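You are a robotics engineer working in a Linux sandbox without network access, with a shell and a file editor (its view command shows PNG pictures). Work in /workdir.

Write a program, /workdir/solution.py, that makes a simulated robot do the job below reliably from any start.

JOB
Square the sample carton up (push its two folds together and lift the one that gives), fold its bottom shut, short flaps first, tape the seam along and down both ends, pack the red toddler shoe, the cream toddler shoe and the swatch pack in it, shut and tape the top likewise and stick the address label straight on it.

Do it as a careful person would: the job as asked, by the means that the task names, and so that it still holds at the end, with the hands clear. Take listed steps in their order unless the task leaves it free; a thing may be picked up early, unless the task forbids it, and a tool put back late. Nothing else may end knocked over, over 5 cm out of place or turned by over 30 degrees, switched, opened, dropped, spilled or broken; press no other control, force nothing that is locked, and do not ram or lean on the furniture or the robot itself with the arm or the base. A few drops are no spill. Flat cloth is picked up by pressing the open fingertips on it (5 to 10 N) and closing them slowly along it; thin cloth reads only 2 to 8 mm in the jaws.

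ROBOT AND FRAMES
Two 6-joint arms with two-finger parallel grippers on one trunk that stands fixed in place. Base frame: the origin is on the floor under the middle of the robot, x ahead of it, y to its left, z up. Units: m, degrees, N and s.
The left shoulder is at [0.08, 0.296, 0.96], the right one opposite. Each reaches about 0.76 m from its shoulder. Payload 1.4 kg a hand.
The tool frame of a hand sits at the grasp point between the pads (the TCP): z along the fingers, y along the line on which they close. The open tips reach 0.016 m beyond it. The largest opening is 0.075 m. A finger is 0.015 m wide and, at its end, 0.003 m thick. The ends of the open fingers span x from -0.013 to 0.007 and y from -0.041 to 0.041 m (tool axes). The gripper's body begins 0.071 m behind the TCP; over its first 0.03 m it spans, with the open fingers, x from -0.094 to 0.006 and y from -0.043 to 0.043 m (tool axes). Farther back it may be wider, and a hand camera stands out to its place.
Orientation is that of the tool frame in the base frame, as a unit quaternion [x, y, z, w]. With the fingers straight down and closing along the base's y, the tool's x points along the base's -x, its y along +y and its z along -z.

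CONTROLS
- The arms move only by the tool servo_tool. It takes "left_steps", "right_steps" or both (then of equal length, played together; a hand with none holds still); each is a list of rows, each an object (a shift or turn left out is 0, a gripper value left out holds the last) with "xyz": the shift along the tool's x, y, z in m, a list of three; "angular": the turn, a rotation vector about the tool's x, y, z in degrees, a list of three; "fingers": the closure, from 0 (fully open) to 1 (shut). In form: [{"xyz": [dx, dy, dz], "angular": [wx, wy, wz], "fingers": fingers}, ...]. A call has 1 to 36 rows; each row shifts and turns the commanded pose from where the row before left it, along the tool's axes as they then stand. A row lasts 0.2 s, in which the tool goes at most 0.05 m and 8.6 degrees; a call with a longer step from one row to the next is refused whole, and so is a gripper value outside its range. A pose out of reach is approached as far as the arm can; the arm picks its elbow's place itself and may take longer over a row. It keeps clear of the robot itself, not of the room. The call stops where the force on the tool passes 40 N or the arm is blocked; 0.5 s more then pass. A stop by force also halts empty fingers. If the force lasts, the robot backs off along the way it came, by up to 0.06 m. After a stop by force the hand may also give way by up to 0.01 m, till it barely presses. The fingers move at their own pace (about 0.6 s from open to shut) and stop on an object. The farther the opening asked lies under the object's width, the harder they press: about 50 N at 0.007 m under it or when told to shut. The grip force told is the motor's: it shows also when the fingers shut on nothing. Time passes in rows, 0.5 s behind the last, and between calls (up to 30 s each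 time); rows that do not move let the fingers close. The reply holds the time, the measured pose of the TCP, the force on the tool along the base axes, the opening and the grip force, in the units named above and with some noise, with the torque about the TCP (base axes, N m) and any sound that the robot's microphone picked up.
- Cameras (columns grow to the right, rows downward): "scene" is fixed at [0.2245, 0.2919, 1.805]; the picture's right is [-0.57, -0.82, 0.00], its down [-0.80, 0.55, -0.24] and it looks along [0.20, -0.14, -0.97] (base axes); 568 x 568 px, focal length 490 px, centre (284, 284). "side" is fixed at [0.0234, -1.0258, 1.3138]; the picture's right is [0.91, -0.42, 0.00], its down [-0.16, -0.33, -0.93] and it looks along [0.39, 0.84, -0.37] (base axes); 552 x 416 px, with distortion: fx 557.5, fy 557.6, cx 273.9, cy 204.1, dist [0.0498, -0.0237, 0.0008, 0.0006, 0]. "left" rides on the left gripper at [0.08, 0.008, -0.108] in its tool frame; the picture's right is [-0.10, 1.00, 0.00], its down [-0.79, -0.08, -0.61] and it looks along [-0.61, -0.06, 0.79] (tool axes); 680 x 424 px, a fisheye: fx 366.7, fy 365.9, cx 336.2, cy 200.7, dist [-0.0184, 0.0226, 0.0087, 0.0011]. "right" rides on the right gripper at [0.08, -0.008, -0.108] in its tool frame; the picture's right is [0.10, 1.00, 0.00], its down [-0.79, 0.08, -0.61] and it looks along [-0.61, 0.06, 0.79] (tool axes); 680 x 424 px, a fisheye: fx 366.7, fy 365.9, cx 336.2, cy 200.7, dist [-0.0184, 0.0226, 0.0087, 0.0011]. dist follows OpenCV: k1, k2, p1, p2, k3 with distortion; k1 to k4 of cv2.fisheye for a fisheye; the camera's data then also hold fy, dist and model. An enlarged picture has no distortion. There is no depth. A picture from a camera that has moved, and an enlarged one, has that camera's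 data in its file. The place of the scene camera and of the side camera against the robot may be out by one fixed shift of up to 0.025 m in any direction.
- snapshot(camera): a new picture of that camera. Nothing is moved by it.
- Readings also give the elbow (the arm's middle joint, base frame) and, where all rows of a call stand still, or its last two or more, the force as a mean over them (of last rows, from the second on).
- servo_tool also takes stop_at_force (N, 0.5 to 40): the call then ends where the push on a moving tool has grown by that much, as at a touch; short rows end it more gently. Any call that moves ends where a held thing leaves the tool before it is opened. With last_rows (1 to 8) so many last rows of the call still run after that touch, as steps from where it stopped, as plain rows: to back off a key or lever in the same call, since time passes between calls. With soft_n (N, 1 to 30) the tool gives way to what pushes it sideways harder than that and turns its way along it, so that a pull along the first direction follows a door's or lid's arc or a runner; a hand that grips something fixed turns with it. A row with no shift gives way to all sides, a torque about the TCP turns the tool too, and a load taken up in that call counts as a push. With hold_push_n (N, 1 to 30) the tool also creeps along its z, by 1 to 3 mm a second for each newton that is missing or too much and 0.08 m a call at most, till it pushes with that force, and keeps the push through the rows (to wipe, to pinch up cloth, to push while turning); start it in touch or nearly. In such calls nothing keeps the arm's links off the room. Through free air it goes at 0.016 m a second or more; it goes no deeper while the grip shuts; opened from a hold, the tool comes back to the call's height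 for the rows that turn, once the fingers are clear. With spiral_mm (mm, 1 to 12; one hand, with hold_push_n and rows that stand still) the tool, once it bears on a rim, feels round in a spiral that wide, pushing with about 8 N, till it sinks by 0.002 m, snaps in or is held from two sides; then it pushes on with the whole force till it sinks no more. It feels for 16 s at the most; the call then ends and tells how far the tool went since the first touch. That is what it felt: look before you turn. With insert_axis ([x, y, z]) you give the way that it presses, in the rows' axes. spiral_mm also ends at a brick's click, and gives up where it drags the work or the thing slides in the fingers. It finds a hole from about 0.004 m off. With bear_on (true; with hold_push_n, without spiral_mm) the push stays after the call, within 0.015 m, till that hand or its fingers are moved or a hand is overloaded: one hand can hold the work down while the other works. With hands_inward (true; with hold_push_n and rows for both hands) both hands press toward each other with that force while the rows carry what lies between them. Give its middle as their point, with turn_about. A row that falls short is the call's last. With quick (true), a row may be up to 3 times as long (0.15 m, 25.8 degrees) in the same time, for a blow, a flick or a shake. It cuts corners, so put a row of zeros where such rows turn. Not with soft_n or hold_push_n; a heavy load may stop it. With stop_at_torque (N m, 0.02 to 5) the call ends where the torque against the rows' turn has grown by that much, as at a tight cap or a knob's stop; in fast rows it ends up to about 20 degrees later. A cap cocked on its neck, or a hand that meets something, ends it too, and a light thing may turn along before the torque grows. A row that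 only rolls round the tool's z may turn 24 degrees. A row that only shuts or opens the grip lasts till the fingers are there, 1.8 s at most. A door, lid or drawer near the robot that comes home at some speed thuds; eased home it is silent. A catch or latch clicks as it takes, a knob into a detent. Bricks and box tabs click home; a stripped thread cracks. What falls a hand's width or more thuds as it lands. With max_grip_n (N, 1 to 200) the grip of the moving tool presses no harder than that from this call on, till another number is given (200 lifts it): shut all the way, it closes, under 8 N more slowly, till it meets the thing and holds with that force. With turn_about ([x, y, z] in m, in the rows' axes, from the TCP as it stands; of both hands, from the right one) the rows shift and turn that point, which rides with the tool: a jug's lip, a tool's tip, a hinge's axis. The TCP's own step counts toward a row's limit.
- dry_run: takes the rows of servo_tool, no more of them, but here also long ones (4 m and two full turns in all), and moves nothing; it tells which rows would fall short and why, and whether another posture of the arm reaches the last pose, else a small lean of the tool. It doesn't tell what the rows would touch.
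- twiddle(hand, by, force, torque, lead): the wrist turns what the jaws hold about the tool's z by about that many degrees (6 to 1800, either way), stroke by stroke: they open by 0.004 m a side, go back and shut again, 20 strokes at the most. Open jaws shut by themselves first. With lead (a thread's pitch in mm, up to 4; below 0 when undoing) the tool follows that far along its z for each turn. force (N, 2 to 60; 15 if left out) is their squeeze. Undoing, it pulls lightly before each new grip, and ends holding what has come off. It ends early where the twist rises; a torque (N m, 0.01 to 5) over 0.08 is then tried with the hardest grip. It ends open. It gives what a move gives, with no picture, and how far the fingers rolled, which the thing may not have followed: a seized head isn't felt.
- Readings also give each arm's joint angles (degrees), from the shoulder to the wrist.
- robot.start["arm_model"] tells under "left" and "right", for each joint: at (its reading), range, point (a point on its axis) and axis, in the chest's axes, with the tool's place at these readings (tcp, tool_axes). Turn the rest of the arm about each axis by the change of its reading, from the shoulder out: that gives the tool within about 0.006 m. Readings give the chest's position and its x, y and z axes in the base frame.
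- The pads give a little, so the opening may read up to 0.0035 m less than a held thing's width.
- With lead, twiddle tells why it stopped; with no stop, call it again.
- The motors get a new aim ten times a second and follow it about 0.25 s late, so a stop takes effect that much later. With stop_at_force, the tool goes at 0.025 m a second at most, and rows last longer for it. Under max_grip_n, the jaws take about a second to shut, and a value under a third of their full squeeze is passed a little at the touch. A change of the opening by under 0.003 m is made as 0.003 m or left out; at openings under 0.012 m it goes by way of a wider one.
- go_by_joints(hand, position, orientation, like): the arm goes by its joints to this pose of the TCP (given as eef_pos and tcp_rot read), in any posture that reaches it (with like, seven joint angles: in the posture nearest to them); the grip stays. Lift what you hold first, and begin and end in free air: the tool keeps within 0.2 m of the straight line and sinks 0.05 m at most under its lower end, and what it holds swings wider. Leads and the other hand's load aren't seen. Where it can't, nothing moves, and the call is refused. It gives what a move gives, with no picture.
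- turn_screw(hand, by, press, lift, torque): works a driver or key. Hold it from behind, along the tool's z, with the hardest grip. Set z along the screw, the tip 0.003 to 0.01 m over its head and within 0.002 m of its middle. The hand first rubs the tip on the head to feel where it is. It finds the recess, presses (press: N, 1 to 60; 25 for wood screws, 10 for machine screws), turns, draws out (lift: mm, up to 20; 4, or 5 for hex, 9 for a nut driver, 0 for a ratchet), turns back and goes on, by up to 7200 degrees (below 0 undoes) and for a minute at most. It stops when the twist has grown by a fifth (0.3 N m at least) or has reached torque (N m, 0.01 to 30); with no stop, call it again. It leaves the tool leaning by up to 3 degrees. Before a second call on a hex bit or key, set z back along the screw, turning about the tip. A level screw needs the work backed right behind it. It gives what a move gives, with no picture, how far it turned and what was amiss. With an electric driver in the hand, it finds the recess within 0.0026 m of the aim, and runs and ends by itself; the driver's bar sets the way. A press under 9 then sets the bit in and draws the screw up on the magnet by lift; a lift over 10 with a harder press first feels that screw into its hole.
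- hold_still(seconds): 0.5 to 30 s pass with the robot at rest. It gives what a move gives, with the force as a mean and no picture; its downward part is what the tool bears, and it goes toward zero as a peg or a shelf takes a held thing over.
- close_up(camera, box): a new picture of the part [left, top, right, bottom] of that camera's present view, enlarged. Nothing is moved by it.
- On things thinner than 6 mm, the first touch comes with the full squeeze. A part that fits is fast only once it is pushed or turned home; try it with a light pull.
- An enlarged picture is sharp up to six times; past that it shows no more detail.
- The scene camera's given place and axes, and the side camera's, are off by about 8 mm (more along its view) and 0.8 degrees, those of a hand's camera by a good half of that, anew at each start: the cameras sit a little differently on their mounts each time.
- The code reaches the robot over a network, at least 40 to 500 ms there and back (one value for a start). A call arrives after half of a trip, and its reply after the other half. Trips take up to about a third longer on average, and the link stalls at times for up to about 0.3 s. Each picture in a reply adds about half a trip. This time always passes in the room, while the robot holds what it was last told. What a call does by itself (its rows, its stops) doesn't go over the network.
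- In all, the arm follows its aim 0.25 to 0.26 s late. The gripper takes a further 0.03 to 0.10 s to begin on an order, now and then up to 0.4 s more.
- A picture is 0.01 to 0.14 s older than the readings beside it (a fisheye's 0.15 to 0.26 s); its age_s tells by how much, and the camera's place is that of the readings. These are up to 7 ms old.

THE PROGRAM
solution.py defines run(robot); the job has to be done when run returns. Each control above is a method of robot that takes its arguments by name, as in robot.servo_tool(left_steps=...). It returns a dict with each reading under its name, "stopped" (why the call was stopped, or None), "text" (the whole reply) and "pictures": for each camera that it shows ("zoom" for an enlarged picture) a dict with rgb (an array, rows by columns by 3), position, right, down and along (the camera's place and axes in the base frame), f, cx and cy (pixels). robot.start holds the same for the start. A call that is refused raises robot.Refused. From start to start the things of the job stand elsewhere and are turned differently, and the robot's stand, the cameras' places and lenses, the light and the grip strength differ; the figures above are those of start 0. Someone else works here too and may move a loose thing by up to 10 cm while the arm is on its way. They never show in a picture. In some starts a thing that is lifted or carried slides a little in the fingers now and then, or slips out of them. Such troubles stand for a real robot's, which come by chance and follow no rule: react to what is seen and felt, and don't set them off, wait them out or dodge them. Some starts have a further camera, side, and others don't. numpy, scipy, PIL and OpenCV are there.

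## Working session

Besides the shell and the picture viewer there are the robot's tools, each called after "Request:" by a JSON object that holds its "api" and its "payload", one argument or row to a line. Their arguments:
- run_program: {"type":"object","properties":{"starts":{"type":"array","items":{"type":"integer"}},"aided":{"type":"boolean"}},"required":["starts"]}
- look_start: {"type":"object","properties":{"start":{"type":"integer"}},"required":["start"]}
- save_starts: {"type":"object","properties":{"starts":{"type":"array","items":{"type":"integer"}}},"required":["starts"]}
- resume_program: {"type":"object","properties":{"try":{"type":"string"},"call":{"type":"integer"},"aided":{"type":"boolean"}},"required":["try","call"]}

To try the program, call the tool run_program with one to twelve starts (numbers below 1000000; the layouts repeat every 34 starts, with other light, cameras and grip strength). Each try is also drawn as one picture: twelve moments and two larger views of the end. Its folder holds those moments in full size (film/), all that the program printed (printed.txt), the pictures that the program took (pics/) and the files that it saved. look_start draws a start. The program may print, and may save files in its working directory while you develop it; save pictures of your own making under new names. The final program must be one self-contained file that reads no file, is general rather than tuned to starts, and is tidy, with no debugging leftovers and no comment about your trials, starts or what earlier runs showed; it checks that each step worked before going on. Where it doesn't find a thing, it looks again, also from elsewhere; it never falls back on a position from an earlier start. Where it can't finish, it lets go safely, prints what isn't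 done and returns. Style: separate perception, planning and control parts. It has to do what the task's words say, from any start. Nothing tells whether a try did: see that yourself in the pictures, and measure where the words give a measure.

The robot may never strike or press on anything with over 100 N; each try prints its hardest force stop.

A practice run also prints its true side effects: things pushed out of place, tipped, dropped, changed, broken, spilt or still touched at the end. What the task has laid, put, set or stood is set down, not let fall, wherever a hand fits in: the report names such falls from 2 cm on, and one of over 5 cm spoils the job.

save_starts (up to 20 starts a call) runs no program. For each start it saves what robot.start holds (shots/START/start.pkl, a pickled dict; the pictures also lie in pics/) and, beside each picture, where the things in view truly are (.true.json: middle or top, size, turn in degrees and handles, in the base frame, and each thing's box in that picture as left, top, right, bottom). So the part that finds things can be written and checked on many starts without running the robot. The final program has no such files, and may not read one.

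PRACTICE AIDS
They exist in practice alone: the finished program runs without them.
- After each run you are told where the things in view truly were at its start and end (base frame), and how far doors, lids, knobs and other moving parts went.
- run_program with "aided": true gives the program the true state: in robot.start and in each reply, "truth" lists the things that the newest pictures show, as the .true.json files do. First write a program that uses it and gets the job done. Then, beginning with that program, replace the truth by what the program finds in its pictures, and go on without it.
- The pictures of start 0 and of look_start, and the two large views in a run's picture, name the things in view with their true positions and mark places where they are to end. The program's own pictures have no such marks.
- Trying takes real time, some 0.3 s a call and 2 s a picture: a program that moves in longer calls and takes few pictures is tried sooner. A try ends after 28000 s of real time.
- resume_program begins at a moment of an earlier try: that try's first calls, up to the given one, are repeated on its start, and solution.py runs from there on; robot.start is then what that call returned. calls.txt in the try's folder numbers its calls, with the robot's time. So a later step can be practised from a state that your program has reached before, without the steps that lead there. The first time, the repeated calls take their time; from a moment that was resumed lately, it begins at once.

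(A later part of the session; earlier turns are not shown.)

```bash
cd /workdir && cat src/e_job.py
```

```text
# ======================================================================================================
# JOB
# ======================================================================================================

FINDERS = {'gun': find_gun, 'label': find_label_on_feeder, 'red shoe': find_red_shoe, 'cream shoe': find_cream_shoe,
           'swatch pack': find_swatch}
SIGHTS = ((25, 30, 0), (0, 12, 0), (-5, 5, 45), (25, 10, 90), (5, 30, 90))
TRIES = 6
FLAP_BEGUN, FLAP_DOWN = 28, 40
GUN_DROOP, ROLLER_DRIFT = 5, -0.007


class GivenUp(Trouble):
    """A step has failed in all of its tries."""


def retried(step):
    """A step that is begun anew after a mishap."""
    def tries(job, *arguments):
        for mishaps in itertools.count():
            job.mishaps = mishaps
            try:
                return step(job, *arguments)
            except GivenUp:
                raise
            except Trouble as trouble:
                if mishaps == TRIES - 1:
                    raise GivenUp(trouble) from trouble
                print(f'Trying again: {trouble}.')
            job.let_go()
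            if job.carton:
                job.see_carton(job.carton, *job.hoped)

    return tries


def feasible(stroke, limit=2):
    if stroke.strain > limit:
        raise Trouble('the arms have no room for it')
    return stroke


class Missed(Trouble):
    """The fingers have shut on something of the wrong width."""


@dataclass
class Held:
    """A thing in a hand, with the phases that take it from its place and balls round it."""
    name: str
    hand: str
    phases: dict
    balls: np.ndarray


class Job:
    def __init__(self, robot):
        self.arms, self.eyes = Arms(robot), Eyes(robot)
        self.bench = Bench((0, 1), {})
        self.carton = self.station = self.held = self.gun_home = None
        self.hoped, self.mishaps = [], 0
        self.flaps_free = self.strip_laid = False
        self.seam_offset = self.strayed = self.heelward = 0.0
        self.label_bite = 0.011

    def steps(self):
        return [('find the things', self.survey),
                ('square the carton up', self.square),
                ('stand it bottom up', self.stand_up),
                ('fold the short bottom flaps', partial(self.fold_short_flaps, 152)),
                ('fold the long bottom flaps', self.fold_long_flaps),
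                ('tape the bottom', self.tape),
                ('lay the carton down', partial(self.tip, True)),
                ('stand it on its bottom', partial(self.tip, False)),
                ('pack the swatch pack', partial(self.pack, 'swatch pack', (0.081, 0))),
                ('turn the free end to the right', self.turn_round),
                ('pack the red shoe', partial(self.pack, 'red shoe', (0.041, 0.034))),
                ('pack the cream shoe', partial(self.pack, 'cream shoe', (0.041, -0.031))),
                ('fold the short top flaps', partial(self.fold_short_flaps, 110)),
                ('fold the long top flaps', self.fold_long_flaps),
                ('tape the top', self.tape),
                ('stick the label on', self.label)]

    # --- Getting about ---

    def load(self, hand):
        return self.held.balls if self.held and self.held.hand == hand else NO_BALLS

    def balls(self, *hands):
        arms = self.arms
        return np.vstack([arm_balls(hand, arms.true_joints(hand), arms.opening(hand), self.load(hand)) for hand in hands or SIDE])

    def travel(self, goals):
        """Takes hands to their goals round all that stands in the way: together if they can, else one by one."""
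        arms = self.arms
        carried = [self.held.name] if self.held and self.held.name != 'label' else []
        boxes = self.bench.boxes(*carried) + (self.carton.boxes() if self.carton else [UNSEEN_THINGS])

        def route(hand, other):
            goal = goals[hand]
            return find_route(hand, arms.true_joints(hand), inverse(hand, goal.tcp, goal.axes)[0].clip(JOINT_LOW, JOINT_HIGH),
                              max(goal.opening, arms.opening(hand)), self.load(hand), boxes, other)

        def swept(hand, way):
            return arm_balls(hand, way, FULL_OPENING, self.load(hand))

        def aims(hand, way):
            """The fingers stay as they are until they are well away."""
            early = replace(goals[hand], opening=arms.aim[hand].opening)
            return [aim_of(hand, joints, early if index < len(way) / 2 else goals[hand]) for index, joints in enumerate(way)] + [goals[hand]]

        def follow(ways):
            every = 3 if max(np.abs(np.diff(way, axis=0)).max() for way in ways.values()) < 2.5 else 1
            arms.move({hand: aims(hand, way[every:-1:every]) for hand, way in ways.items()}, step=0.025 if self.held else 0.04, swing=8)

        if len(goals) == 2:
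            ways = {hand: route(hand, NO_BALLS)[0] for hand in goals}
            first, second = (swept(*item) for item in ways.items())
            gaps = gap_between(first, second)
            out_of_step = np.r_[gap_between(first[3:], second[:-3]), gap_between(first[:-3], second[3:])]
            if min(*gaps, *out_of_step) > min(0.03, gaps[0] - 0.003, gaps[-1] - 0.003):
                return follow(ways)
        for hand in sorted(goals, key=lambda hand: -SIDE[hand] * (goals[hand].tcp - arms.pose(hand)[0])[1]):
            follow({hand: route(hand, self.balls(of_hand(hand, 'right', 'left')))[0]})

    def stand_aside(self, *hands, swing=55):
        self.travel({hand: aside(hand, swing) for hand in hands or SIDE})

    def come(self, paths):
        self.travel({hand: path[0] for hand, path in paths.items()})
        if any(path[1:] for path in paths.values()):
            self.arms.move({hand: path[1:] or path for hand, path in paths.items()}, step=0.018)
        self.arms.settle(*paths)
        if any(np.linalg.norm(self.arms.lag(hand)) > 0.025 for hand in paths):
            raise Blocked('a hand does not get to its place')

    def ready(self, plan):
        """The stroke of a plan; the carton is first shifted if the arms have too little room for it where it stands."""
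        stroke = plan(self.carton, self.bench)
        for _ in range(2):
            better = stroke if stroke.sound else best_place(plan, self.carton, self.bench)
            if better.strain > stroke.strain - 0.15:
                break
            self.shift(better.place)
            stroke = plan(self.carton, self.bench)
        return feasible(stroke)

    def draw_back(self):
        """Both hands stop pushing and leave the work the way their fingers came."""
        def way_out(hand):
            aim, empty = self.arms.where(hand), not self.held or self.held.hand != hand
            if empty:
                aim = replace(aim, weight=0.0, opening=min(self.arms.opening(hand) + 0.008, FULL_OPENING))
            if isinstance(self.carton, Carton) and self.carton.upper == OPEN and self.carton.hollow().distance(aim.tcp) < -0.015:
                return [aim, aim.shifted(UP * (self.carton.rim + FLAP + 0.05 - aim.tcp[2]))]
            way = [aim.shifted(UP * up - aim.axes[:, 2] * back * empty) for up, back in ((0.004, 0.05), (0.04, 0.06))]
            return [aim] + [clear for clear in way if inverse(hand, clear.tcp, clear.axes)[1] > 0]

        with suppress(Blocked):
            self.arms.work({hand: way_out(hand) for hand in SIDE})

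    def let_go(self):
        """Frees the hands after a mishap; what they still hold goes back to its place."""
        for _ in range(3):
            if self.held and not self.holds(self.held.name, self.held.hand):
                self.held = None
            self.draw_back()
            with suppress(Blocked):
                if self.held:
                    self.put_back()
                return self.stand_aside()
        raise Trouble('the hands do not get free')

    # --- Looking ---

    def look(self, centre, radius):
        return self.eyes.zoom(centre, radius, self.balls())

    def hand_view(self, hand):
        return self.eyes.hand_view(hand, self.arms.pose(hand), self.arms.read_pose(hand))

    def see_carton(self, *states):
        """Finds the carton in one of these states, the first being the one expected."""
        self.carton = states[0]
        for swing, radius, least in ((None, 0.25, 0.86), (45, 0.28, 0.8), (85, 0.42, 0.62)):
            if swing:
                self.stand_aside(swing=swing)
            look = self.look(at_height(self.carton.centre, TABLE + 0.08), radius + 0.04 * isinstance(self.carton, FlatCarton))
            found = find_carton(look, *states, least=least)
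            if found:
                fallen = isinstance(found, Carton) and found.lying and found.shear < -82
                self.carton, self.hoped = found.flattened() if fallen else found, []
                return
        raise Trouble('the carton is not as it should be')

    def long_flap_angles(self):
        for swing in (None, 60, 95):
            if swing:
                self.stand_aside(swing=swing)
            look = self.look(self.carton.middle, 0.25)
            angles = [flap_angle(look, self.carton, way * self.carton.across) for way in (-1, 1)]
            if None not in angles:
                return angles
        raise Trouble('the flaps are not to be seen')

    def search(self, known):
        """Looks for a thing: where it was, then all over the table with the arms out of the way, then from the hands."""
        if known:
            yield self.look(known.centre, 0.2)
        for swing in (95, 60):
            self.stand_aside(swing=swing)
            if known:
                yield self.look(known.centre, 0.25)
            yield from (self.look(np.array([0.48, y, TABLE]), 0.3) for y in (0.4, 0, -0.4))
        spots = [np.array([x, y, TABLE]) for y in (0.42, 0.17, -0.4) for x in (0.33, 0.46, 0.6)]
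        for spot in [known.centre] + spots if known else spots:
            stroke = plan_peek(spot, self.bench, self.carton.boxes())
            if stroke.strain < 1:
                (hand,) = stroke.phases['come']
                self.come(stroke.phases['come'])
                yield self.eyes.from_above(self.hand_view(hand))

    def see_thing(self, name, looks=()):
        for look in itertools.chain(looks, self.search(self.bench.things.get(name))):
            found = FINDERS[name](look)
            if found:
                self.bench.things[name] = found
                return found
        raise Trouble(f'the {name} is nowhere to be seen')

    @retried
    def calibrate(self):
        arms, eyes = self.arms, self.eyes
        for swing in (70, 100):
            self.stand_aside(swing=swing)
            flat = find_flat_carton(eyes.overview(self.balls())) or find_flat_carton(self.look(np.array([0.45, -0.1, TABLE]), 0.4))
            if flat:
                break
        else:
            raise Trouble('the carton is nowhere to be seen')
        hand_looks = {hand: [] for hand in SIDE}
        for angles in SIGHTS:
            stroke = plan_sight(flat, self.bench, *angles)
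            with suppress(Blocked):
                if stroke.strain < 1.5:
                    self.come(stroke.phases['come'])
                    for hand in SIDE:
                        hand_looks[hand].append((eyes.as_read(hand), arms.joints(hand)))
        if len(hand_looks['left']) < 3:
            raise Trouble('the hands do not get a sight of the carton')
        self.stand_aside(swing=95)
        scene_look = self.look(flat.centre, 0.29)
        still = find_carton(scene_look, flat)
        if not still or np.linalg.norm(still.centre - flat.centre) > 0.012:
            raise Trouble('the carton has moved')
        calibration = Calibration(still, scene_look, hand_looks)
        if calibration.solve() < 0.55:
            raise Trouble('the cameras disagree about the carton')
        arms.correct(calibration.arm_error)
        eyes.scene_error, eyes.mount_error = calibration.scene_error, calibration.mount_error
        self.carton = calibration.flat

    def survey(self):
        self.calibrate()
        self.bench.edge = find_table_edge(self.eyes.overview(self.balls()))
        looks = [self.look(np.array([0.46, y, TABLE]), 0.28) for y in (0.32, -0.38)]
        for name in FINDERS:
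            self.see_thing(name, looks)

    # --- Taking things ---

    def holds(self, name, hand):
        least, most = self.bench.things[name].GRIPPED
        return least < self.arms.opening(hand) < most

    def grasp(self, name, phases, squeeze=None):
        arms, (hand,) = self.arms, phases['grasp']
        self.come(phases['reach'])
        arms.move(phases['grasp'], step=0.01)
        if np.linalg.norm(arms.lag(hand)) > 0.014:
            raise Trouble(f'the fingers do not get round the {name}')
        arms.settle(hand)
        arms.grip(hand, 0, squeeze or self.bench.things[name].SQUEEZE)
        arms.wait(0.5)
        if not self.holds(name, hand):
            self.release(phases)
            raise Missed(f'the fingers missed the {name}')

    def lift(self, held, paths, step=0.012):
        self.held = held
        self.arms.work(paths, step)
        if not self.holds(held.name, held.hand):
            raise Trouble(f'the {held.name} slipped out')

    def release(self, phases):
        """Opens the fingers and takes the hand back the way that it came for a thing."""
        (hand,) = phases['grasp']
        way = (phases['reach'][hand] + phases['grasp'][hand])[::-1]
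        self.arms.grip(hand, way[0].opening)
        self.held = None
        self.arms.move({hand: way}, step=0.02)

    def put_back(self):
        hand, phases = self.held.hand, self.held.phases
        self.come({hand: phases['lift'][hand][::-1]})
        self.arms.work({hand: [replace(phases['grasp'][hand][-1], opening=0)]}, 0.006)
        self.release(phases)

    # --- Moving the carton ---

    def handle(self, stroke):
        """Plays a stroke that needs no feeling, and looks at what came of it."""
        come, *work, go = stroke.phases.values()
        self.come(come)
        self.hoped = [stroke.result]
        for paths in work:
            self.arms.work(paths)
        self.arms.move(go, step=0.02)
        self.see_carton(stroke.result, self.carton)

    def drag(self, stroke):
        """Slides the flat carton; the hands lead by as much as its friction holds them back."""
        arms, lead = self.arms, {hand: ZERO for hand in SIDE}
        self.come(stroke.phases['come'])
        arms.work(stroke.phases['press'], 0.006)
        for aims in zip(*stroke.phases['pull'].values()):
            arms.work({hand: [aim.shifted(lead[hand])] for hand, aim in zip(SIDE, aims)})
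            lead = {hand: at_height(lead[hand] + 0.7 * (aim.point - arms.point(hand)), 0).clip(-0.045, 0.045) for hand, aim in zip(SIDE, aims)}
        arms.work({hand: [arms.where(hand), arms.where(hand).shifted(UP * 0.08)] for hand in SIDE})
        self.carton = stroke.result
        self.stand_aside()
        self.see_carton(self.carton)

    @retried
    def shift(self, goal):
< truncated lines 337-378 >
...['grasp'][hand])[::-1]})
                raise Trouble('the fingers missed the flap')
            arms.work(phases['swing'])
            arms.grip(hand, 0.03)
            arms.work(phases['set'], 0.006)
            arms.move(phases['go'], step=0.015)
            self.see_carton(*self.hoped, self.carton)
        if isinstance(self.carton, FlatCarton) or self.carton.lying:
            raise Trouble('the carton did not stand up')

    @retried
    def tip(self, lying):
        if self.carton.lying != lying:
            self.handle(self.ready(partial(plan_tip, goal=self.station)))
        if self.carton.lying != lying:
            raise Trouble('the carton did not turn over')

    # --- Folding ---

    @retried
    def square(self):
        arms = self.arms
        flat = isinstance(self.carton, FlatCarton)
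        if not flat and abs(self.carton.shear) < 15:
            return
        stroke = self.ready(plan_square) if flat else feasible(plan_square(self.carton.flattened(), self.bench), 3)
        phases, along = stroke.phases, self.carton.along
        felt = {hand: ZERO for hand in SIDE}
        self.hoped = [stroke.result] + [replace(stroke.result, shear=shear) for shear in (-45, -65)]

        def work(paths, step=0.012, effort=1):
            arms.work({hand: [aim.shifted(felt[hand], push=aim.push * effort) for aim in path] for hand, path in paths.items()}, step)

        def closing():
            """How much the hands still lack of their way toward each other."""
            return (arms.lag('left') - arms.lag('right')) @ along

        if flat:
            self.come(phases['come'])
            work(phases['touch'], 0.005)
            if any(arms.lag(hand)[2] < -0.015 for hand in SIDE):
                raise Trouble('a fingertip does not get down beside its fold')
            work(phases['close'], 0.005)
            felt = {hand: -along * (arms.lag(hand) @ along) - UP * arms.lag(hand)[2].clip(-0.005, 0.005) for hand in SIDE}
            if abs((felt['left'] - felt['right']) @ along) > 0.022:
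                raise Trouble('the fingertips missed the folds')
            work(phases['lift'], 0.005)
            lifted = closing()
            if lifted < -0.04:
                raise Trouble('the fingertips lost the folds')
            work(phases['press'])
            work(phases['raise'])
            for effort in (1, 1.4, 1.9):
                work({hand: path[-1:] for hand, path in phases['raise'].items()}, effort=effort)
                if -0.045 < closing() < lifted + 0.0055 - 0.009 * (effort - 1):
                    break
            else:
                work({hand: [replace(path[-1], push=path[-1].push * share) for share in (1, 0)] for hand, path in phases['close'].items()})
                raise Trouble('the fold did not give')
            work(phases['open'], effort=effort)
            work(phases['regrip'])
        else:
            self.come({hand: [path[-1].shifted(UP * up) for up in (0.1, 0.003)] for hand, path in phases['regrip'].items()})
        for name in ('erect', 'bear', 'yield', 'overbend'):
            work(phases[name], 0.02 if name == 'yield' else 0.012)
        arms.wait(14)
        work(phases['ease'])
        arms.move(phases['go'])
        self.see_carton(*self.hoped, self.carton)
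        if isinstance(self.carton, FlatCarton) or abs(self.carton.shear) > 15:
            raise Trouble('the carton is not square')

    def push_flaps(self, name, paths):
        (self.come if name.startswith('come') else self.arms.work)(paths)
        if any(np.linalg.norm(self.arms.lag(hand)) > (0.015 if name == 'hold' else 0.028) for hand in paths):
            raise Trouble('a flap does not go down')

    def fold(self, stroke):
        """Folds flaps and keeps them down for a while, so that they spring back less."""
        arms = self.arms
        *work, (_, ease), (_, go) = stroke.phases.items()
        for phase in work:
            self.push_flaps(*phase)
        self.hoped = [stroke.result]
        arms.wait(14)
        arms.work(ease)
        arms.move(go, step=0.02)
        self.see_carton(stroke.result)

    @retried
    def fold_short_flaps(self, bend):
        """Both at once; after a mishap, one at a time."""
        backings = SIDE if self.mishaps else [None]
        if self.carton.upper == self.carton.lower == OPEN:
            self.handle(plan_bend(self.carton, self.bench))
        for backing in backings:
            self.fold(self.ready(partial(plan_short_flaps, bend=bend, backing=backing)))

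    def straddle(self):
        """Folds one long flap after the other. The first draws the carton along, so it is looked at again in between."""
        stroke = self.ready(plan_straddle)
        phases = stroke.phases
        for name in ('come', 'hold', 'work', 'leave'):
            self.push_flaps(name, phases.pop(name))
        drawn = replace(self.carton.moved(*-0.014 * self.carton.across[:2]), upper=(90, 0, 57))
        self.stand_aside('right', swing=30)
        self.carton = find_carton(self.look(drawn.middle, 0.25), drawn, least=0.8, most_hidden=0.45) or drawn
        for name in set(phases) - {'yield'}:
            phases[name] = {hand: [aim.carried(stroke.place, self.carton) for aim in path] for hand, path in phases[name].items()}
        self.fold(Stroke(phases, result=replace(self.carton, upper=SPRUNG)))

    @retried
    def fold_long_flaps(self):
        """Till both stay so far down that a hand from above will shut them."""
        short, *long = self.carton.upper
        if self.mishaps or any(long):
            long = self.long_flap_angles()
            self.see_carton(replace(self.carton, upper=(short, *long)))
        if min(long) > FLAP_DOWN:
            return
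        if max(long) > FLAP_BEGUN:
            self.fold(self.ready(plan_second_flap))
        elif short < 85 or self.mishaps:
            self.straddle()
        else:
            self.fold(self.ready(plan_long_flaps))
        if min(self.long_flap_angles()) <= FLAP_DOWN:
            raise Trouble('a long flap stands up again')

    # --- Taping ---

    def tape(self):
        """Two strips that overlap in the middle of the seam, each running down one end."""
        self.flaps_free = True
        self.tape_left_half()
        self.turn_round()
        self.tape_left_half()

    @retried
    def gun_at_hand(self):
        """Finds the gun; one that has fallen awkwardly is first laid right."""
        arms = self.arms
        for _ in range(3):
            self.stand_aside('left')
            gun = self.see_thing('gun')
            home = self.gun_home or Gun(gun.centre, gun.heading)
            if type(gun) is Gun and abs(wrap(gun.heading - home.heading)) < 60:
                return gun
            stroke = self.ready(partial(plan_lay_gun if isinstance(gun, StandingGun) else plan_right_gun, home=home))
            self.gun_home, phases = home, stroke.phases
            self.grasp('gun', phases, None if isinstance(gun, StandingGun) else 18)
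            self.lift(Held('gun', 'left', phases, stroke.load), phases['lift'])
            self.come(phases['over'])
            arms.work(phases['lay'], 0.008)
            arms.grip('left', phases['go']['left'][0].opening)
            self.held, self.bench.things['gun'] = None, stroke.result
            arms.work(phases['go'])
        raise Trouble('the gun does not lie right')

    @retried
    def tape_left_half(self):
        if self.mishaps and self.flaps_free and any(self.long_flap_angles()):
            self.fold_long_flaps()
        arms, gun = self.arms, self.gun_at_hand()
        stroke = self.ready(plan_tape)
        phases, (tilt, make_phases) = stroke.phases, stroke.result
        self.come(phases['come'])
        arms.work(phases['hold'], 0.006)
        if arms.lag('right')[2] < -0.014:
            raise Trouble('the flaps do not shut')
        self.hoped, self.carton = [self.carton], replace(self.carton, upper=SHUT, shear=0.0)
        self.grasp('gun', phases)
        self.bench.things['gun'] = self.gun_home = self.gun_home or gun
        self.lift(Held('gun', 'left', gun_phases(self.gun_home, tilt), stroke.load), phases['lift'])
        droop = higher = 0
        for _ in range(0 if self.strip_laid else 3):
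            rips = self.lay_strip(make_phases(tilt + droop), higher)
            if rips is None:
                higher -= 0.009
            elif rips < 2:
                droop = GUN_DROOP - droop
            elif rips == 2:
                higher += 0.006
            else:
                self.strip_laid = True
                break
        self.put_back()
        self.gun_home = None
        arms.work(phases['release'], 0.008)
        self.see_carton(self.carton, *self.hoped)
        laid, self.strip_laid = self.strip_laid, False
        if not all(taped(self.look(self.carton.middle, 0.2), self.carton, self.carton.top)[:6]):
            self.seam_offset = np.clip(self.seam_offset + 0.007 * np.sign(ROLLER_DRIFT - self.strayed), -0.012, 0.012)
            raise Trouble('the tape does not cover the seam')
        self.carton = replace(self.carton, upper=SHUT, shear=0.0)
        if not laid:
            raise Trouble('the tape does not run down the end')

    def lay_strip(self, phases, higher):
        """Runs the roller along the seam and down the end.

        Tells how often tape was heard to unroll on the way down, or None if the roller met the end too high and ran back over it.
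        """
        arms, across = self.arms, self.carton.across
        lead = rise = 0.0

        def astray():
            return (arms.point('left') - self.carton.centre) @ across - self.seam_offset

        def roll(paths, most_lag=0.035):
            nonlocal lead
            arms.work({**paths, 'left': [aim.shifted(across * (self.seam_offset + lead) + UP * rise) for aim in paths['left']]}, 0.006, 3)
            lead = np.clip(lead - 0.6 * astray(), -0.012, 0.012)
            if np.linalg.norm(arms.lag('left')) > most_lag:
                raise Trouble('the roller has left the carton')
            return arms.heard

        self.come(phases['over'])
        self.flaps_free &= sum(roll(phases[name]).count('rip') for name in ('press', 'seam', 'end')) < 2
        self.strayed, rise = astray(), higher - arms.lag('left')[2].clip(-0.012, 0.012)
        roll(phases['round'])
        heard = roll(phases['lean'], math.inf)
        overrun, sunk = np.linalg.norm(arms.lag('left')) > 0.03, arms.lag('left')[2]
        if overrun:
            arms.work({'left': [arms.where('left')]})
            roll(phases['round'])
        else:
            back_up = [phases['lean']['left'][-1].shifted(UP * min(sunk + 0.003, 0.012))] if sunk > 0.001 else []
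            heard += ''.join(roll({'left': [aim]}) for aim in back_up + phases['leg']['left'])
        arms.work(phases['ease'])
        arms.work(phases['cut'], 0.015)
        arms.move(phases['go'], step=0.02)
        return None if overrun else heard[heard.find('rip'):].split('snap')[0].count('rip')

    # --- Packing and labelling ---

    @retried
    def pack(self, name, spot):
        arms, is_shoe = self.arms, 'shoe' in name
        self.stand_aside(swing=95)
        if self.carton.hollow().distance(self.see_thing(name).centre) < 0:
            del self.bench.things[name]
            return
        stroke = self.ready(partial(plan_pack, name=name, spot=spot, heelward=self.heelward * is_shoe))
        phases = stroke.phases
        self.stand_aside('right', swing=95)

        def near_end():
            (tcp, axes), hold = arms.pose('left'), stroke.result
            length, _, height = self.bench.things[name].SIZE
            return self.hand_view('left'), tcp + axes @ (hold.middle + hold.axes @ (0.022 - length / 2, 0, -height / 2))

        try:
            self.grasp(name, phases)
        except Missed:
            self.heelward = min(self.heelward + 0.006, 0.012)
            raise
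        self.lift(Held(name, 'left', phases, stroke.load), phases['lift'])
        lifted = near_end() if is_shoe else None
        self.come(phases['over'])
        if lifted and is_background([lifted, near_end()]):
            raise Trouble(f'the {name} is held too near its end')
        for aim in phases['lower']['left']:
            arms.move({'left': [aim]}, step=0.012)
            if arms.lag('left')[2] < -0.015 and arms.point('left')[2] > TABLE + 0.065:
                raise Trouble(f'the {name} does not go in')
        arms.work(phases['set'], 0.004)
        if not self.holds(name, 'left'):
            raise Trouble(f'the {name} slipped out')
        arms.grip('left', phases['go']['left'][0].opening)
        self.held, self.heelward = None, 0.0
        del self.bench.things[name]
        arms.work(phases['go'], 0.015)
        self.see_carton(self.carton)

    @retried
    def stick_label(self):
        arms = self.arms
        self.stand_aside(swing=95)
        self.see_thing('label')
        stroke = self.ready(partial(plan_label, bite=self.label_bite))
        phases = stroke.phases
        self.stand_aside('left')
        try:
            self.grasp('label', phases)
        except Missed:
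            self.label_bite -= 0.006
            raise
        self.lift(Held('label', 'right', phases, np.array([[0, 0, 0.06, 0.05]])), phases['lift'], 0.006)
        self.come(phases['over'])
        hanging, laid = stroke.result
        seen = find_label_over_carton(self.look(hanging.centre, 0.17), hanging)
        if not seen and find_label_on_feeder(self.look(self.bench.things['label'].centre, 0.22)):
            self.held, self.label_bite = None, self.label_bite + 0.005
            raise Trouble('the fingers missed the label')
        if seen:
            for name in ('lay', 'touch', 'go'):
                phases[name] = {'right': [aim.carried(seen, hanging) for aim in phases[name]['right']]}
        self.held.balls = NO_BALLS
        arms.move(phases['lay'], step=0.008)
        arms.settle('right')
        arms.work(phases['touch'])
        self.come(phases['near'])
        arms.work(phases['pin'], 0.006)
        arms.grip('right', 0.011)
        self.held = None
        arms.work(phases['go'], 0.006)
        arms.work(phases['dab'])
        self.stand_aside()
        return laid

    def label(self):
        laid = self.stick_label()
        self.see_carton(self.carton)
        seen = find_label_over_carton(self.look(laid.centre, 0.17), laid)
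        if not seen or abs(wrap(seen.heading - self.carton.heading, 180)) > 8:
            raise Trouble('the label does not sit straight on the carton')


def run(robot):
    job = Job(robot)
    steps = job.steps()
    for done, (_, step) in enumerate(steps):
        try:
            step()
        except (Trouble, robot.Refused) as trouble:
            with suppress(Trouble, robot.Refused):
                job.let_go()
            print(f'Stopped: {trouble}. Not done: {", ".join(name for name, _ in steps[done:])}.')
            return
    print('The carton is packed, taped and labelled.')
```

```bash
cd /workdir
cat dev/h.py; cat v.sh; cat an/ck.py; cat an/cal.py | head -30; ls an; ls runs/062_start98 runs/062_start98/pics | head -40
```

```text
# ---------------- dev harness ----------------
import sys as _sys, pickle as _pk, time as _time, traceback as _tb, os as _os
np.set_printoptions(precision=3, suppress=True, linewidth=200)
_logf = None
_print = print
def _p(*a):
    _print(*a, file=_logf, flush=True)
def _print2(*a):
    _p('!!', *a); _print(*a)
class _Rec:
    def __init__(s, robot, calls):
        s._r = robot; s.Refused = robot.Refused; s._f = open('log.pkl', 'wb'); s.calls = calls; s.start = robot.start; s.T = {}; s.fresh = set(); s.npic = 0; s.time = 0
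        s._note(robot.start); _pk.dump(('start', {'call': calls}, s._code(robot.start)), s._f)
    def _note(s, r):
        s.time = r.get('time', s.time); s.fresh = set()
        for t in r.get('truth') or []:
            n = t['name']
            if n == 'toddler shoe': n = 'red shoe' if t['size'][2] < 0.0445 else 'cream shoe'
            n = n.replace('sample carton ', ''); s.T[n] = t; s.fresh.add(n)
    @staticmethod
    def _code(r): return {**r, 'pictures': {k: {**p, 'rgb': cv2.imencode('.png', np.asarray(p['rgb'], np.uint8))[1]} for k, p in r.get('pictures', {}).items()}}
    def __getattr__(s, name):
        def call(**kw):
            r = getattr(s._r, name)(**kw); s.calls += 1; s._note(r); _pk.dump((name, kw, s._code(r)), s._f); s._f.flush()
            if r.get('pictures'): _p('   pic', s.calls, name, kw['camera'])
            return r
        return call
def _true_carton(T, fresh):
    th = [abs(o - T[k]['now']) for k, o in (('right wall', 0), ('left wall', 0), ('back wall', 180)) if k in fresh]
    def fit(t):
        c, s = cos_sin(t); u = np.array([c, 0, s]); n = np.array([-s, 0, c]); A = []; B = []
        mid = {'front': np.zeros(3), 'left': np.array([-.12, 0, .0018]) + .085 * u + .0018 * n, 'right': np.array([.12, 0, .0018]) + .085 * u - .0018 * n, 'back': .17 * u + [0, 0, .0036]}
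        for k, m in mid.items():
            if k + ' wall' in fresh: A.append(m); B.append(T[k + ' wall']['centre'])
            for e, sg in (('bottom', -1), ('top', 1)):
                if f'{k} {e} flap' in fresh: A.append(m + LEFTWARD * sg * (.0505 if k in ('front', 'back') else .0468)); B.append(T[f'{k} {e} flap']['pivot'])
        if len(A) < 3 or np.linalg.svd(np.array(A) - np.mean(A, 0))[1][1] < .02: return None
        A = np.array(A); B = np.array(B); R, e = Rotation.align_vectors(B - B.mean(0), A - A.mean(0)); R = R.as_matrix()
        return e, B.mean(0) + R @ (.085 * u + [0, 0, .0018] - A.mean(0)), R, t
    return fit(th[0] if th else 90)
def _mm(v): return '[' + ' '.join('%d' % round(x * 1000) for x in v) + ']'
def _state(r):
    c = _true_carton(r.T, r.fresh); g = lambda k: '%d' % r.T[k]['now'] if k in r.fresh else '-'
    return ('c%s h%d t%d w%d ' % (_mm(c[1]), heading_of(c[2][:, 0]), math.degrees(math.asin(np.clip(c[2][2, 1], -1, 1))), c[3]) if c else '') + ' '.join(e[0] + ':' + ','.join(g(f'{k} {e} flap') for k in ('left', 'right', 'front', 'back')) for e in ('bottom', 'top'))
_TRUE = {'gun': ('red tape gun', Gun, 0, 360), 'label': ('address label', Label, -90, 360), 'red shoe': ('red shoe', Shoe, 0, 180), 'cream shoe': ('cream shoe', Shoe, 0, 180), 'swatch pack': ('swatch pack', Swatch, 0, 180)}
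def _held(r, job):
    k = job.held and _TRUE[job.held.name][0]
    if k not in r.fresh: return ''
    tcp, R = job.arms.pose(job.held.hand); t = r.T[k]
    return 'H%s' % _mm((t['centre'] - tcp) @ R) + (' y%d t%d' % (t['yaw'], t['tilt']) if job.held.name != 'gun' else '')
def _hook(r, job):
    G = globals(); move = Arms.move
    def move2(self, paths, *a, **k):
        f = _sys._getframe(1); tag = []
        while f and len(tag) < 3:
            if isinstance(f.f_locals.get('self'), Job) or f.f_code.co_name == 'settle': tag.append(f.f_code.co_name)
            ph = f.f_locals.get('phases') or getattr(f.f_locals.get('stroke'), 'phases', None)
            if isinstance(ph, dict):
                tag += [n.upper() for n, p in ph.items() if p is paths or n == f.f_locals.get('name')]; break
            f = f.f_back
        try: move(self, paths, *a, **k)
        finally:
            _p('%3d %4ds %-24s' % (r.calls, r.time, '.'.join(tag)), ' '.join('%s%s%s' % (h[0], _mm(self.lag(h)), 'f%d' % np.linalg.norm(self.aim[h].push) if self.aim[h].push.any() else '') for h in paths), _state(r), _held(r, job), ' '.join(w for w in self.heard.replace(',', ' ').split() if w.isalpha()))
    Arms.move = move2
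    grip = Arms.grip
    def grip2(self, hand, opening, *a):
        if SHOTS and not opening: r.snapshot(camera=hand)
        if SHOTS and opening and job.held: r.snapshot(camera=hand)
        grip(self, hand, opening, *a); tcp, R = self.pose(hand)
        n = min((n for n in r.T if n in [v[0] for v in _TRUE.values()]), key=lambda n: np.linalg.norm(tcp - r.T[n]['centre']), default=None)
        _p('%3d grip %s %.3f -> %.4f' % (r.calls, hand, opening, self.opening(hand)), n and (n, n in r.fresh, 'in tool', _mm((r.T[n]['centre'] - tcp) @ R), 'at', _mm(r.T[n]['centre']), r.T[n]['yaw'], r.T[n]['tilt']))
    Arms.grip = grip2
    def diff(tag, f, t, per):
        bad = f is None or t is not None and (np.linalg.norm((f.centre - t.centre)[:2]) > .014 or abs(wrap(f.heading - t.heading, per)) > 8)
        _p('   SEE', tag, 'NONE' if f is None else '%s %.1f' % (_mm(f.centre[:2]), f.heading), 'err %s %.1f' % (_mm((f.centre - t.centre)[:2]), wrap(f.heading - t.heading, per)) if f and t else '', 'shear %.0f' % f.shear if getattr(f, 'shear', 0) else '', 'BAD' * bool(bad and f))
        return bad
    li = Look.__init__; seef = open('see.pkl', 'wb')
    def li2(self, view, white, balls=()): li(self, view, white, balls); self.args = white, balls, r.calls
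    Look.__init__ = li2
    def rec(name, look, args, f, t):
        d = lambda o: o and (type(o).__name__, vars(o))
        _pk.dump((name, look.view.origin, look.view.axes, *look.args, [d(a) for a in args], d(f), d(t)), seef); seef.flush()
    def finder(name, fn):
        def find(look):
            f = fn(look); k, C, o, per = _TRUE[name]; t = C(np.array(r.T[k]['centre']), r.T[k]['yaw'] + o) if k in r.T else None
            rec(name, look, (), f, t)
            if t and not f and not (look.view.shows(look.view.project(t.centre)) and look.at(look.hidden, [t.centre])[0] < .5): return f
            return t if diff(name, f, t, per) and HELP and t else f
        return find
    for n in FINDERS: FINDERS[n] = finder(n, FINDERS[n])
    fc = G['find_carton']
    def fc2(look, e, *a, **k):
        t0 = _time.process_time(); f = fc(look, e, *a, **k); c = _true_carton(r.T, r.fresh)
        a = (e, *a); e = f or e; t = c and replace(e, centre=c[1], heading=e.heading + wrap(heading_of(c[2][:, 0]) - e.heading, 180))
        rec('carton', look, a, f, t); free = look.hidden[look.view.silhouette(e.boxes())].mean() < .05
        return t if diff('carton %.1fs' % (_time.process_time() - t0), f, t, 180) and HELP and t and (f or free) else f
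    G['find_carton'] = fc2
    fl = G['find_label_over_carton']; ib = G['is_background']
    def fl2(look, e):
        f = fl(look, e); k = r.T['address label']; t = Label(np.array(k['centre']), k['yaw'] - 90); rec('label over', look, (e,), f, t)
        diff('label over %s z%d t%d' % (_mm((t.centre - job.carton.centre) @ job.carton.axes)[:-4], (t.centre - e.centre)[2] * 1000, k['tilt'] - e.slope), f, t, 180); return f
    G['find_label_over_carton'] = fl2
    def ib2(views):
        a, b = (cv2.getRectSubPix(v.rgb, (15, 9), v.project(p).tolist()).mean((0, 1)) + 4 for v, p in views); _p('   BG', views[0][0].project(views[0][1]).round(), (b / a).round(2)); return ib(views)
    G['is_background'] = ib2
    take = Job.lift
    def take2(self, *a):
        take(self, *a)
        if SHOTS: r.snapshot(camera=self.held.hand)
    Job.lift = take2
    ready = Job.ready
    def ready2(self, plan):
        s = ready(self, plan); _p('   PLAN strain %.2f' % s.strain); return s
    Job.ready = ready2
    fr = G['find_route']
    def fr2(*a):
        t0 = _time.process_time(); w = fr(*a)
        if w[1] > .002: _p('   ROUTE', a[0], 'fails by %.3f %.1fs' % (w[1], _time.process_time() - t0))
        return w
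    G['find_route'] = fr2
    solve = Calibration.solve
    def solve2(self):
        a = solve(self); c = _true_carton(r.T, r.fresh); _p('   CAL %.2f' % a, _mm(self.scene_error[0]), {h: (o.round(1), _mm(s)) for h, (o, s) in self.arm_error.items()}, c and _mm((self.flat.centre - c[1])[:2])); return a
    Calibration.solve = solve2
_CLASSES = {c.__name__: c for c in (Arms, Eyes, Bench, Aim, View, Carton, FlatCarton, Gun, OverturnedGun, StandingGun, Shoe, Swatch, Label, Hold, Placed, Box, Job, Look, Held)}
def _blank_job():
    G = globals(); A, E = Arms, Eyes; G['Arms'] = G['Eyes'] = lambda r: None
    j = Job(None); G['Arms'], G['Eyes'] = A, E; return j
def run(robot):
    global _logf
    _logf = open('trace.txt', 'w'); r = _Rec(robot, int(RES[1]) if RES else 0); first = 0
    class P(_pk.Pickler):
        def persistent_id(s, o): return 'robot' if o is r else o.__name__ if isinstance(o, type) and _CLASSES.get(o.__name__) is o else None
    class U(_pk.Unpickler):
        def persistent_load(s, i): return r if i == 'robot' else _CLASSES[i]
    if RES: first, job, r.T = U(open(f'/workdir/runs/{RES[0]}/ck{RES[1]}.pkl', 'rb')).load()
    else: job = Job(r)
    for k in ('carton', 'station'):
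        c = getattr(job, k)
        if isinstance(c, Carton) and len(c.upper) == 2: setattr(job, k, replace(c, upper=c.upper + c.upper[1:], lower=c.lower + c.lower[1:]))
    for k, v in vars(Job(r) if not RES else _blank_job()).items(): vars(job).setdefault(k, v)
    globals()['TRIES'] = TRIES if RETRY else 1; globals()['print'] = _print2; _hook(r, job); t0 = _time.time()
    for i, (name, step) in list(enumerate(job.steps()))[first:STOP]:
        job.arms.reading = {k: v for k, v in job.arms.reading.items() if k != 'pictures'}; job.eyes.scene.rgb = job.eyes.scene.rgb[..., :0]
        P(open(f'ck{r.calls}.pkl', 'wb')).dump((i, job, r.T)); _p(f'=== {i} {name} (call {r.calls}, real {_time.time() - t0:.0f}s)')
        try: step()
        except Exception as e:
            _p(_tb.format_exc()[-900:] if not isinstance(e, Trouble) else 'TROUBLE %s' % e); print('FAILED', i, name, repr(e)[:200]); r.snapshot(camera='scene'); return
    print('done', r.time)
#!/bin/bash
# v.sh RUN START STEP [exclude regex] : compact trace of one step
sed -n "/=== $3 /,/=== $(($3+1)) /p" /workdir/runs/$1_start$2/trace.txt | grep -Ev "pic |settle|follow|come\.|===${4:+|$4}" | sed -E 's/ b:[-0-9,]*//g; s/ +[0-9]+s / /; s/ t-?[0-9]+ w[0-9]+//; s/fold\.//; s/ +/ /g; s/ 79[123]\]/]/; s/tape_left_half/T/; s/lay_strip/L/; s/take2\.//' | awk '{k=""; if(match($0,/ c\[[^]]*\] h-?[0-9]*/)){k=substr($0,RSTART,RLENGTH); if(k==p) $0=substr($0,1,RSTART-1) substr($0,RSTART+RLENGTH); p=k} if(match($0,/ t:[-0-9,]*/)){k=substr($0,RSTART,RLENGTH); if(k==q) $0=substr($0,1,RSTART-1) substr($0,RSTART+RLENGTH); q=k} print}' | cut -c1-${W:-100}
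from pl import *
import pickle
class _Any:
    def __init__(s,*a,**k): pass
def ck(run,call):
    class U(pickle.Unpickler):
        def persistent_load(s,i): return None if i=='robot' else getattr(M,i,None) or type(i,(_Any,),{})
    return U(open(f'/workdir/runs/{run}/ck{call}.pkl','rb')).load()[1]
BN=['tip']*2+['fing']*8+['palm']*6+['wr1','wr2','stalk','cam']+['motor','fend','f8','f6','f4','bulge','elb','u1','u2','u3','u4']
def nearest(b,boxes):
    d=np.min([x.distance(b[:,:3])-b[:,3] for x in boxes],0); o={}
    for n,v in zip(BN,d): o[n]=min(o.get(n,999),round(v*1000))
    return {k:v for k,v in o.items() if v<25}
"""offline calibration from a run's log"""
from ck import *
import glob,re
H={}; exec(open('/workdir/dev/h.py').read().split('def _true_carton')[1].split('def _mm')[0].join(['def _true_carton','']),M.__dict__,H)
def V(p): return View({**p,'rgb':cv2.imdecode(p['rgb'],1) if p['rgb'].ndim<3 else p['rgb']})
def data(run):
    f=open(f'/workdir/runs/{run}/log.pkl','rb'); HL={'left':[],'right':[]}; T={}
    while 1:
        n,kw,r=pickle.load(f); T.update(names(r.get('truth')))
        if 'left_joint angles' in r: rd=r
        if n=='snapshot':
            v=V(r['pictures'][kw['camera']])
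            if kw['camera']=='scene': white=table_white(v); HL={'left':[],'right':[]}
            else: HL[kw['camera']].append((Look(v,table_white(v)),np.delete(rd[kw['camera']+'_joint angles'],2)))
        if n=='close_up' and HL['left']: lk=Look(V(r['pictures']['zoom']),white); break
    c=H['_true_carton'](T,set(T)); tr=c and FlatCarton(c[1],heading_of(c[2][:,0]))
    return find_carton(lk,find_flat_carton(lk)),lk,HL,tr
def overlay(c,path):
    ims=[]
    for lk,v,d in zip(c.looks[1:],c.views[1:],c.distances[1:]):
        im=lk.view.rgb.copy(); im[np.abs(d)<1]=(0,255,255); P=edge_points(c.flat.boxes())[outline_of(v,c.flat.boxes())]
        for p in v.project(P): cv2.circle(im,tuple(int(x) for x in p.round()),3,(255,0,0),-1)
        h='left' if len(ims)<len(c.hand_looks['left']) else 'right'
        for p in (c.tips[h] if c.tips[h] is not None else []): cv2.circle(im,tuple(int(x) for x in p.round()),5,(0,255,0),-1)
        ims.append(cv2.resize(im,(340,212),interpolation=cv2.INTER_AREA))
    ims+=[ims[0]*0]*(-len(ims)%5); cv2.imwrite(path,np.vstack([np.hstack(ims[i:i+5]) for i in range(0,len(ims),5)])[...,::-1])
am.py
c1.py
c2.py
c3.py
c4.py
c5.py
c6.py
c7.py
cal.py
cal2.py
cal3.py
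cal4.py
cf.py
ck.py
cs.py
drift.py
ed.py
fake.py
fl.py
ge.py
gr.py
l2.py
lay.py
layouts.json
legs.py
log.py
mklay.py
ov.py
p1.py
p2.py
p3.py
p4.py
p5.py
p6.py
pl.py
q1.py
q2.py
q3.py
q4.py
q5.py
q6.py
s1.py
s2.py
s3.py
s4.py
s5.py
s6.py
see.py
show.py
slips.py
sq.py
views.pkl
why.py
runs/062_start98:
calls.txt
ck0.pkl
film
film.png
log.pkl
pics
printed.txt
see.pkl
solution.py
trace.txt

runs/062_start98/pics:
000_left.json
000_left.png
000_right.json
000_right.png
000_scene.json
000_scene.png
000_side.json
000_side.png
002_scene.json
002_scene.png
006_left.json
006_left.png
007_right.json
007_right.png
012_left.json
012_left.png
013_right.json
013_right.png
018_left.json
018_left.png
019_right.json
019_right.png
024_left.json
024_left.png
025_right.json
025_right.png
030_left.json
```

```bash
cd /workdir && sed -n 335,380p src/e_job.py; cat py.sh; cat an/pl.py | head -30; grep -n "SEE\|!!" runs/062_start98/trace.txt | head -30; grep -n "SEE cream\|!!" runs/062_start99/trace.txt | head -30
```

```text
    @retried
    def shift(self, goal):
        """Brings the carton as close to the goal as the hands can."""
        def distance(carton):
            return math.hypot((goal.heading - carton.heading) / 7, np.linalg.norm((goal.centre - carton.centre)[:2]) / 0.016)

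        flat = isinstance(goal, FlatCarton)
        for _ in range(7):
            if distance(self.carton) < 1:
                return
            stroke = (plan_drag if flat else plan_shift)(self.carton, self.bench, goal)
            if distance(stroke.result) > distance(self.carton) - 0.5:
                return
            (self.drag if flat else self.handle)(stroke)

    def turn_round(self):
        heading = self.carton.heading + 180
        for liked in (self.carton.centre, self.station.centre, self.station.centre - AHEAD * 0.04):
            self.shift(replace(self.carton, centre=turning_spot(liked, self.bench), heading=heading))
            if abs(self.carton.heading - heading) < 60:
                self.carton = self.carton.moved(0, 0, -180)
                return
        raise Trouble('the carton does not turn round')

    @retried
    def stand_up(self):
        arms = self.arms
        beside_gun = np.array([0.4, self.bench.things['gun'].centre[1] - 0.25, TABLE])
        self.station = plan_tape(Carton(beside_gun, -85, SHUT), self.bench, movable=True).place
        if isinstance(self.carton, FlatCarton) or self.carton.lying:
            self.square()
            stroke = feasible(plan_stand(self.carton, self.bench, self.station), 3)
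            phases, (hand,) = stroke.phases, stroke.phases['come']
            self.stand_aside(of_hand(hand, 'right', 'left'))
            self.hoped = [stroke.result, replace(self.carton, shear=-40)]
            self.come(phases['come'])
            if arms.lag(hand)[2] < -0.008:
                raise Trouble('a finger rests on the flap')
            arms.move(phases['grasp'], step=0.01)
            arms.settle(hand)
            arms.work(phases['hook'], 0.008)
            arms.grip(hand, 0, 25)
            if arms.opening(hand) < 0.0015:
                arms.move({hand: (phases['come'][hand] + phases['grasp'][hand])[::-1]})
                raise Trouble('the fingers missed the flap')
            arms.work(phases['swing'])
#!/bin/bash
cd /workdir/an; cat > /workdir/an/_tmp$$.py; python3 _tmp$$.py "$@"; rm -f _tmp$$.py
import os; os.environ['OMP_NUM_THREADS']=os.environ['OPENBLAS_NUM_THREADS']='1'
from log import *
import json,time
M=src('a','b','c','d','e'); globals().update({k:v for k,v in M.__dict__.items() if k[0]!='_'})
LAY=json.load(open('/workdir/an/layouts.json'))
def layout(s):
    d=LAY[str(s)]; P=lambda C,k,o=0:C(np.array(d[k][0]),d[k][1]+o)
    return P(FlatCarton,'flat'),Bench(tuple(d['edge']),{'gun':P(Gun,'red tape gun'),'label':P(Label,'address label',-90),'red shoe':P(Shoe,'red shoe'),'cream shoe':P(Shoe,'cream shoe'),'swatch pack':P(Swatch,'swatch pack')})
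_tune=M.tune
def tune2(build,place,bench,movable=False,but=(),**r):
    last={}
    def b2(p,**v): last.update(v); return build(p,**v)
    s=_tune(b2,place,bench,movable,but,**r); s.values={k:round(float(v),3 if abs(v)<1.01 else 0) for k,v in last.items()}; s.values.update(getattr(build,'keywords',{})); s.bench=bench; s.but=but; return s
M.tune=tune2
_rep=M.replace
def rep2(o,**k):
    n=_rep(o,**k)
    if hasattr(o,'values'): n.values,n.bench,n.but=o.values,o.bench,o.but
    return n
M.replace=rep2
def explain(s,lim=.6):
    names=[n for n,p in s.phases.items() for i in range(max(len(x) for x in p.values()))]; out=[]; arms=[]
    def add(tag,v):
        if v.max()>lim: out.append('%s@%s %.1f'%(tag,names[v.argmax()],v.max()))
    for h,t in s.tracks().items():
        q,sl=inverse(h,np.array([a.tcp for a in t]),np.array([a.axes for a in t])); b=arm_balls(h,q,[a.opening for a in t]); i=sl.argmin()
        m=np.minimum(q[i]-JOINT_LOW,JOINT_HIGH-q[i]); add(h[0]+':'+('q%d=%d'%(m.argmin()+1,q[i][m.argmin()]) if m.min()<=sl[i]+1e-6 else 'reach'),1-sl/JOINT_MARGIN)
        for n,th in s.bench.things.items():
            if n not in s.but: add(h[0]+':'+n,1-gap_to_boxes(b,th.boxes())/CLEARANCE)
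        add(h[0]+':back',1-gap_to_boxes(b,s.bench.boxes()[:1])/CLEARANCE); add(h[0]+':work',1-(gap_to_boxes(b[:,s.bare:],s.work)+s.snug)/CLEARANCE); add(h[0]+':rt',1-gap_to_robot_and_table(b)/CLEARANCE)
30:   SEE carton 0.1s [430 -156] -99.7   
35:   SEE gun [478 168] 7.4 err [-7 -2] 0.4  
36:   SEE label [346 -440] 166.3 err [-3 1] 0.3  
37:   SEE red shoe [340 456] 92.3 err [-11 -12] 3.3  BAD
38:   SEE cream shoe NONE   
41:   SEE cream shoe NONE   
46:   SEE cream shoe NONE   
61:   SEE cream shoe NONE   
74:   SEE cream shoe NONE   
87:!! FAILED 0 find the things Trouble('the cream shoe is nowhere to be seen')
37:   SEE cream shoe [677 402] -156.2 err [-5 -3] -0.2  
359:   SEE cream shoe NONE   
362:   SEE cream shoe NONE   
364:   SEE cream shoe NONE   
369:   SEE cream shoe NONE   
371:   SEE cream shoe NONE   
408:!! Trying again: the cream shoe is nowhere to be seen.
415:   SEE cream shoe NONE   
418:   SEE cream shoe NONE   
420:   SEE cream shoe NONE   
425:   SEE cream shoe NONE   
427:   SEE cream shoe NONE   
468:!! Trying again: the cream shoe is nowhere to be seen.
475:   SEE cream shoe NONE   
478:   SEE cream shoe NONE   
480:   SEE cream shoe NONE   
485:   SEE cream shoe NONE   
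487:   SEE cream shoe NONE   
526:!! Trying again: the cream shoe is nowhere to be seen.
533:   SEE cream shoe NONE   
536:   SEE cream shoe NONE   
538:   SEE cream shoe NONE   
543:   SEE cream shoe NONE   
545:   SEE cream shoe NONE   
551:!! Trying again: a hand does not get to its place.
558:   SEE cream shoe NONE   
561:   SEE cream shoe NONE   
563:   SEE cream shoe NONE   
568:   SEE cream shoe NONE   
570:   SEE cream shoe NONE   
```

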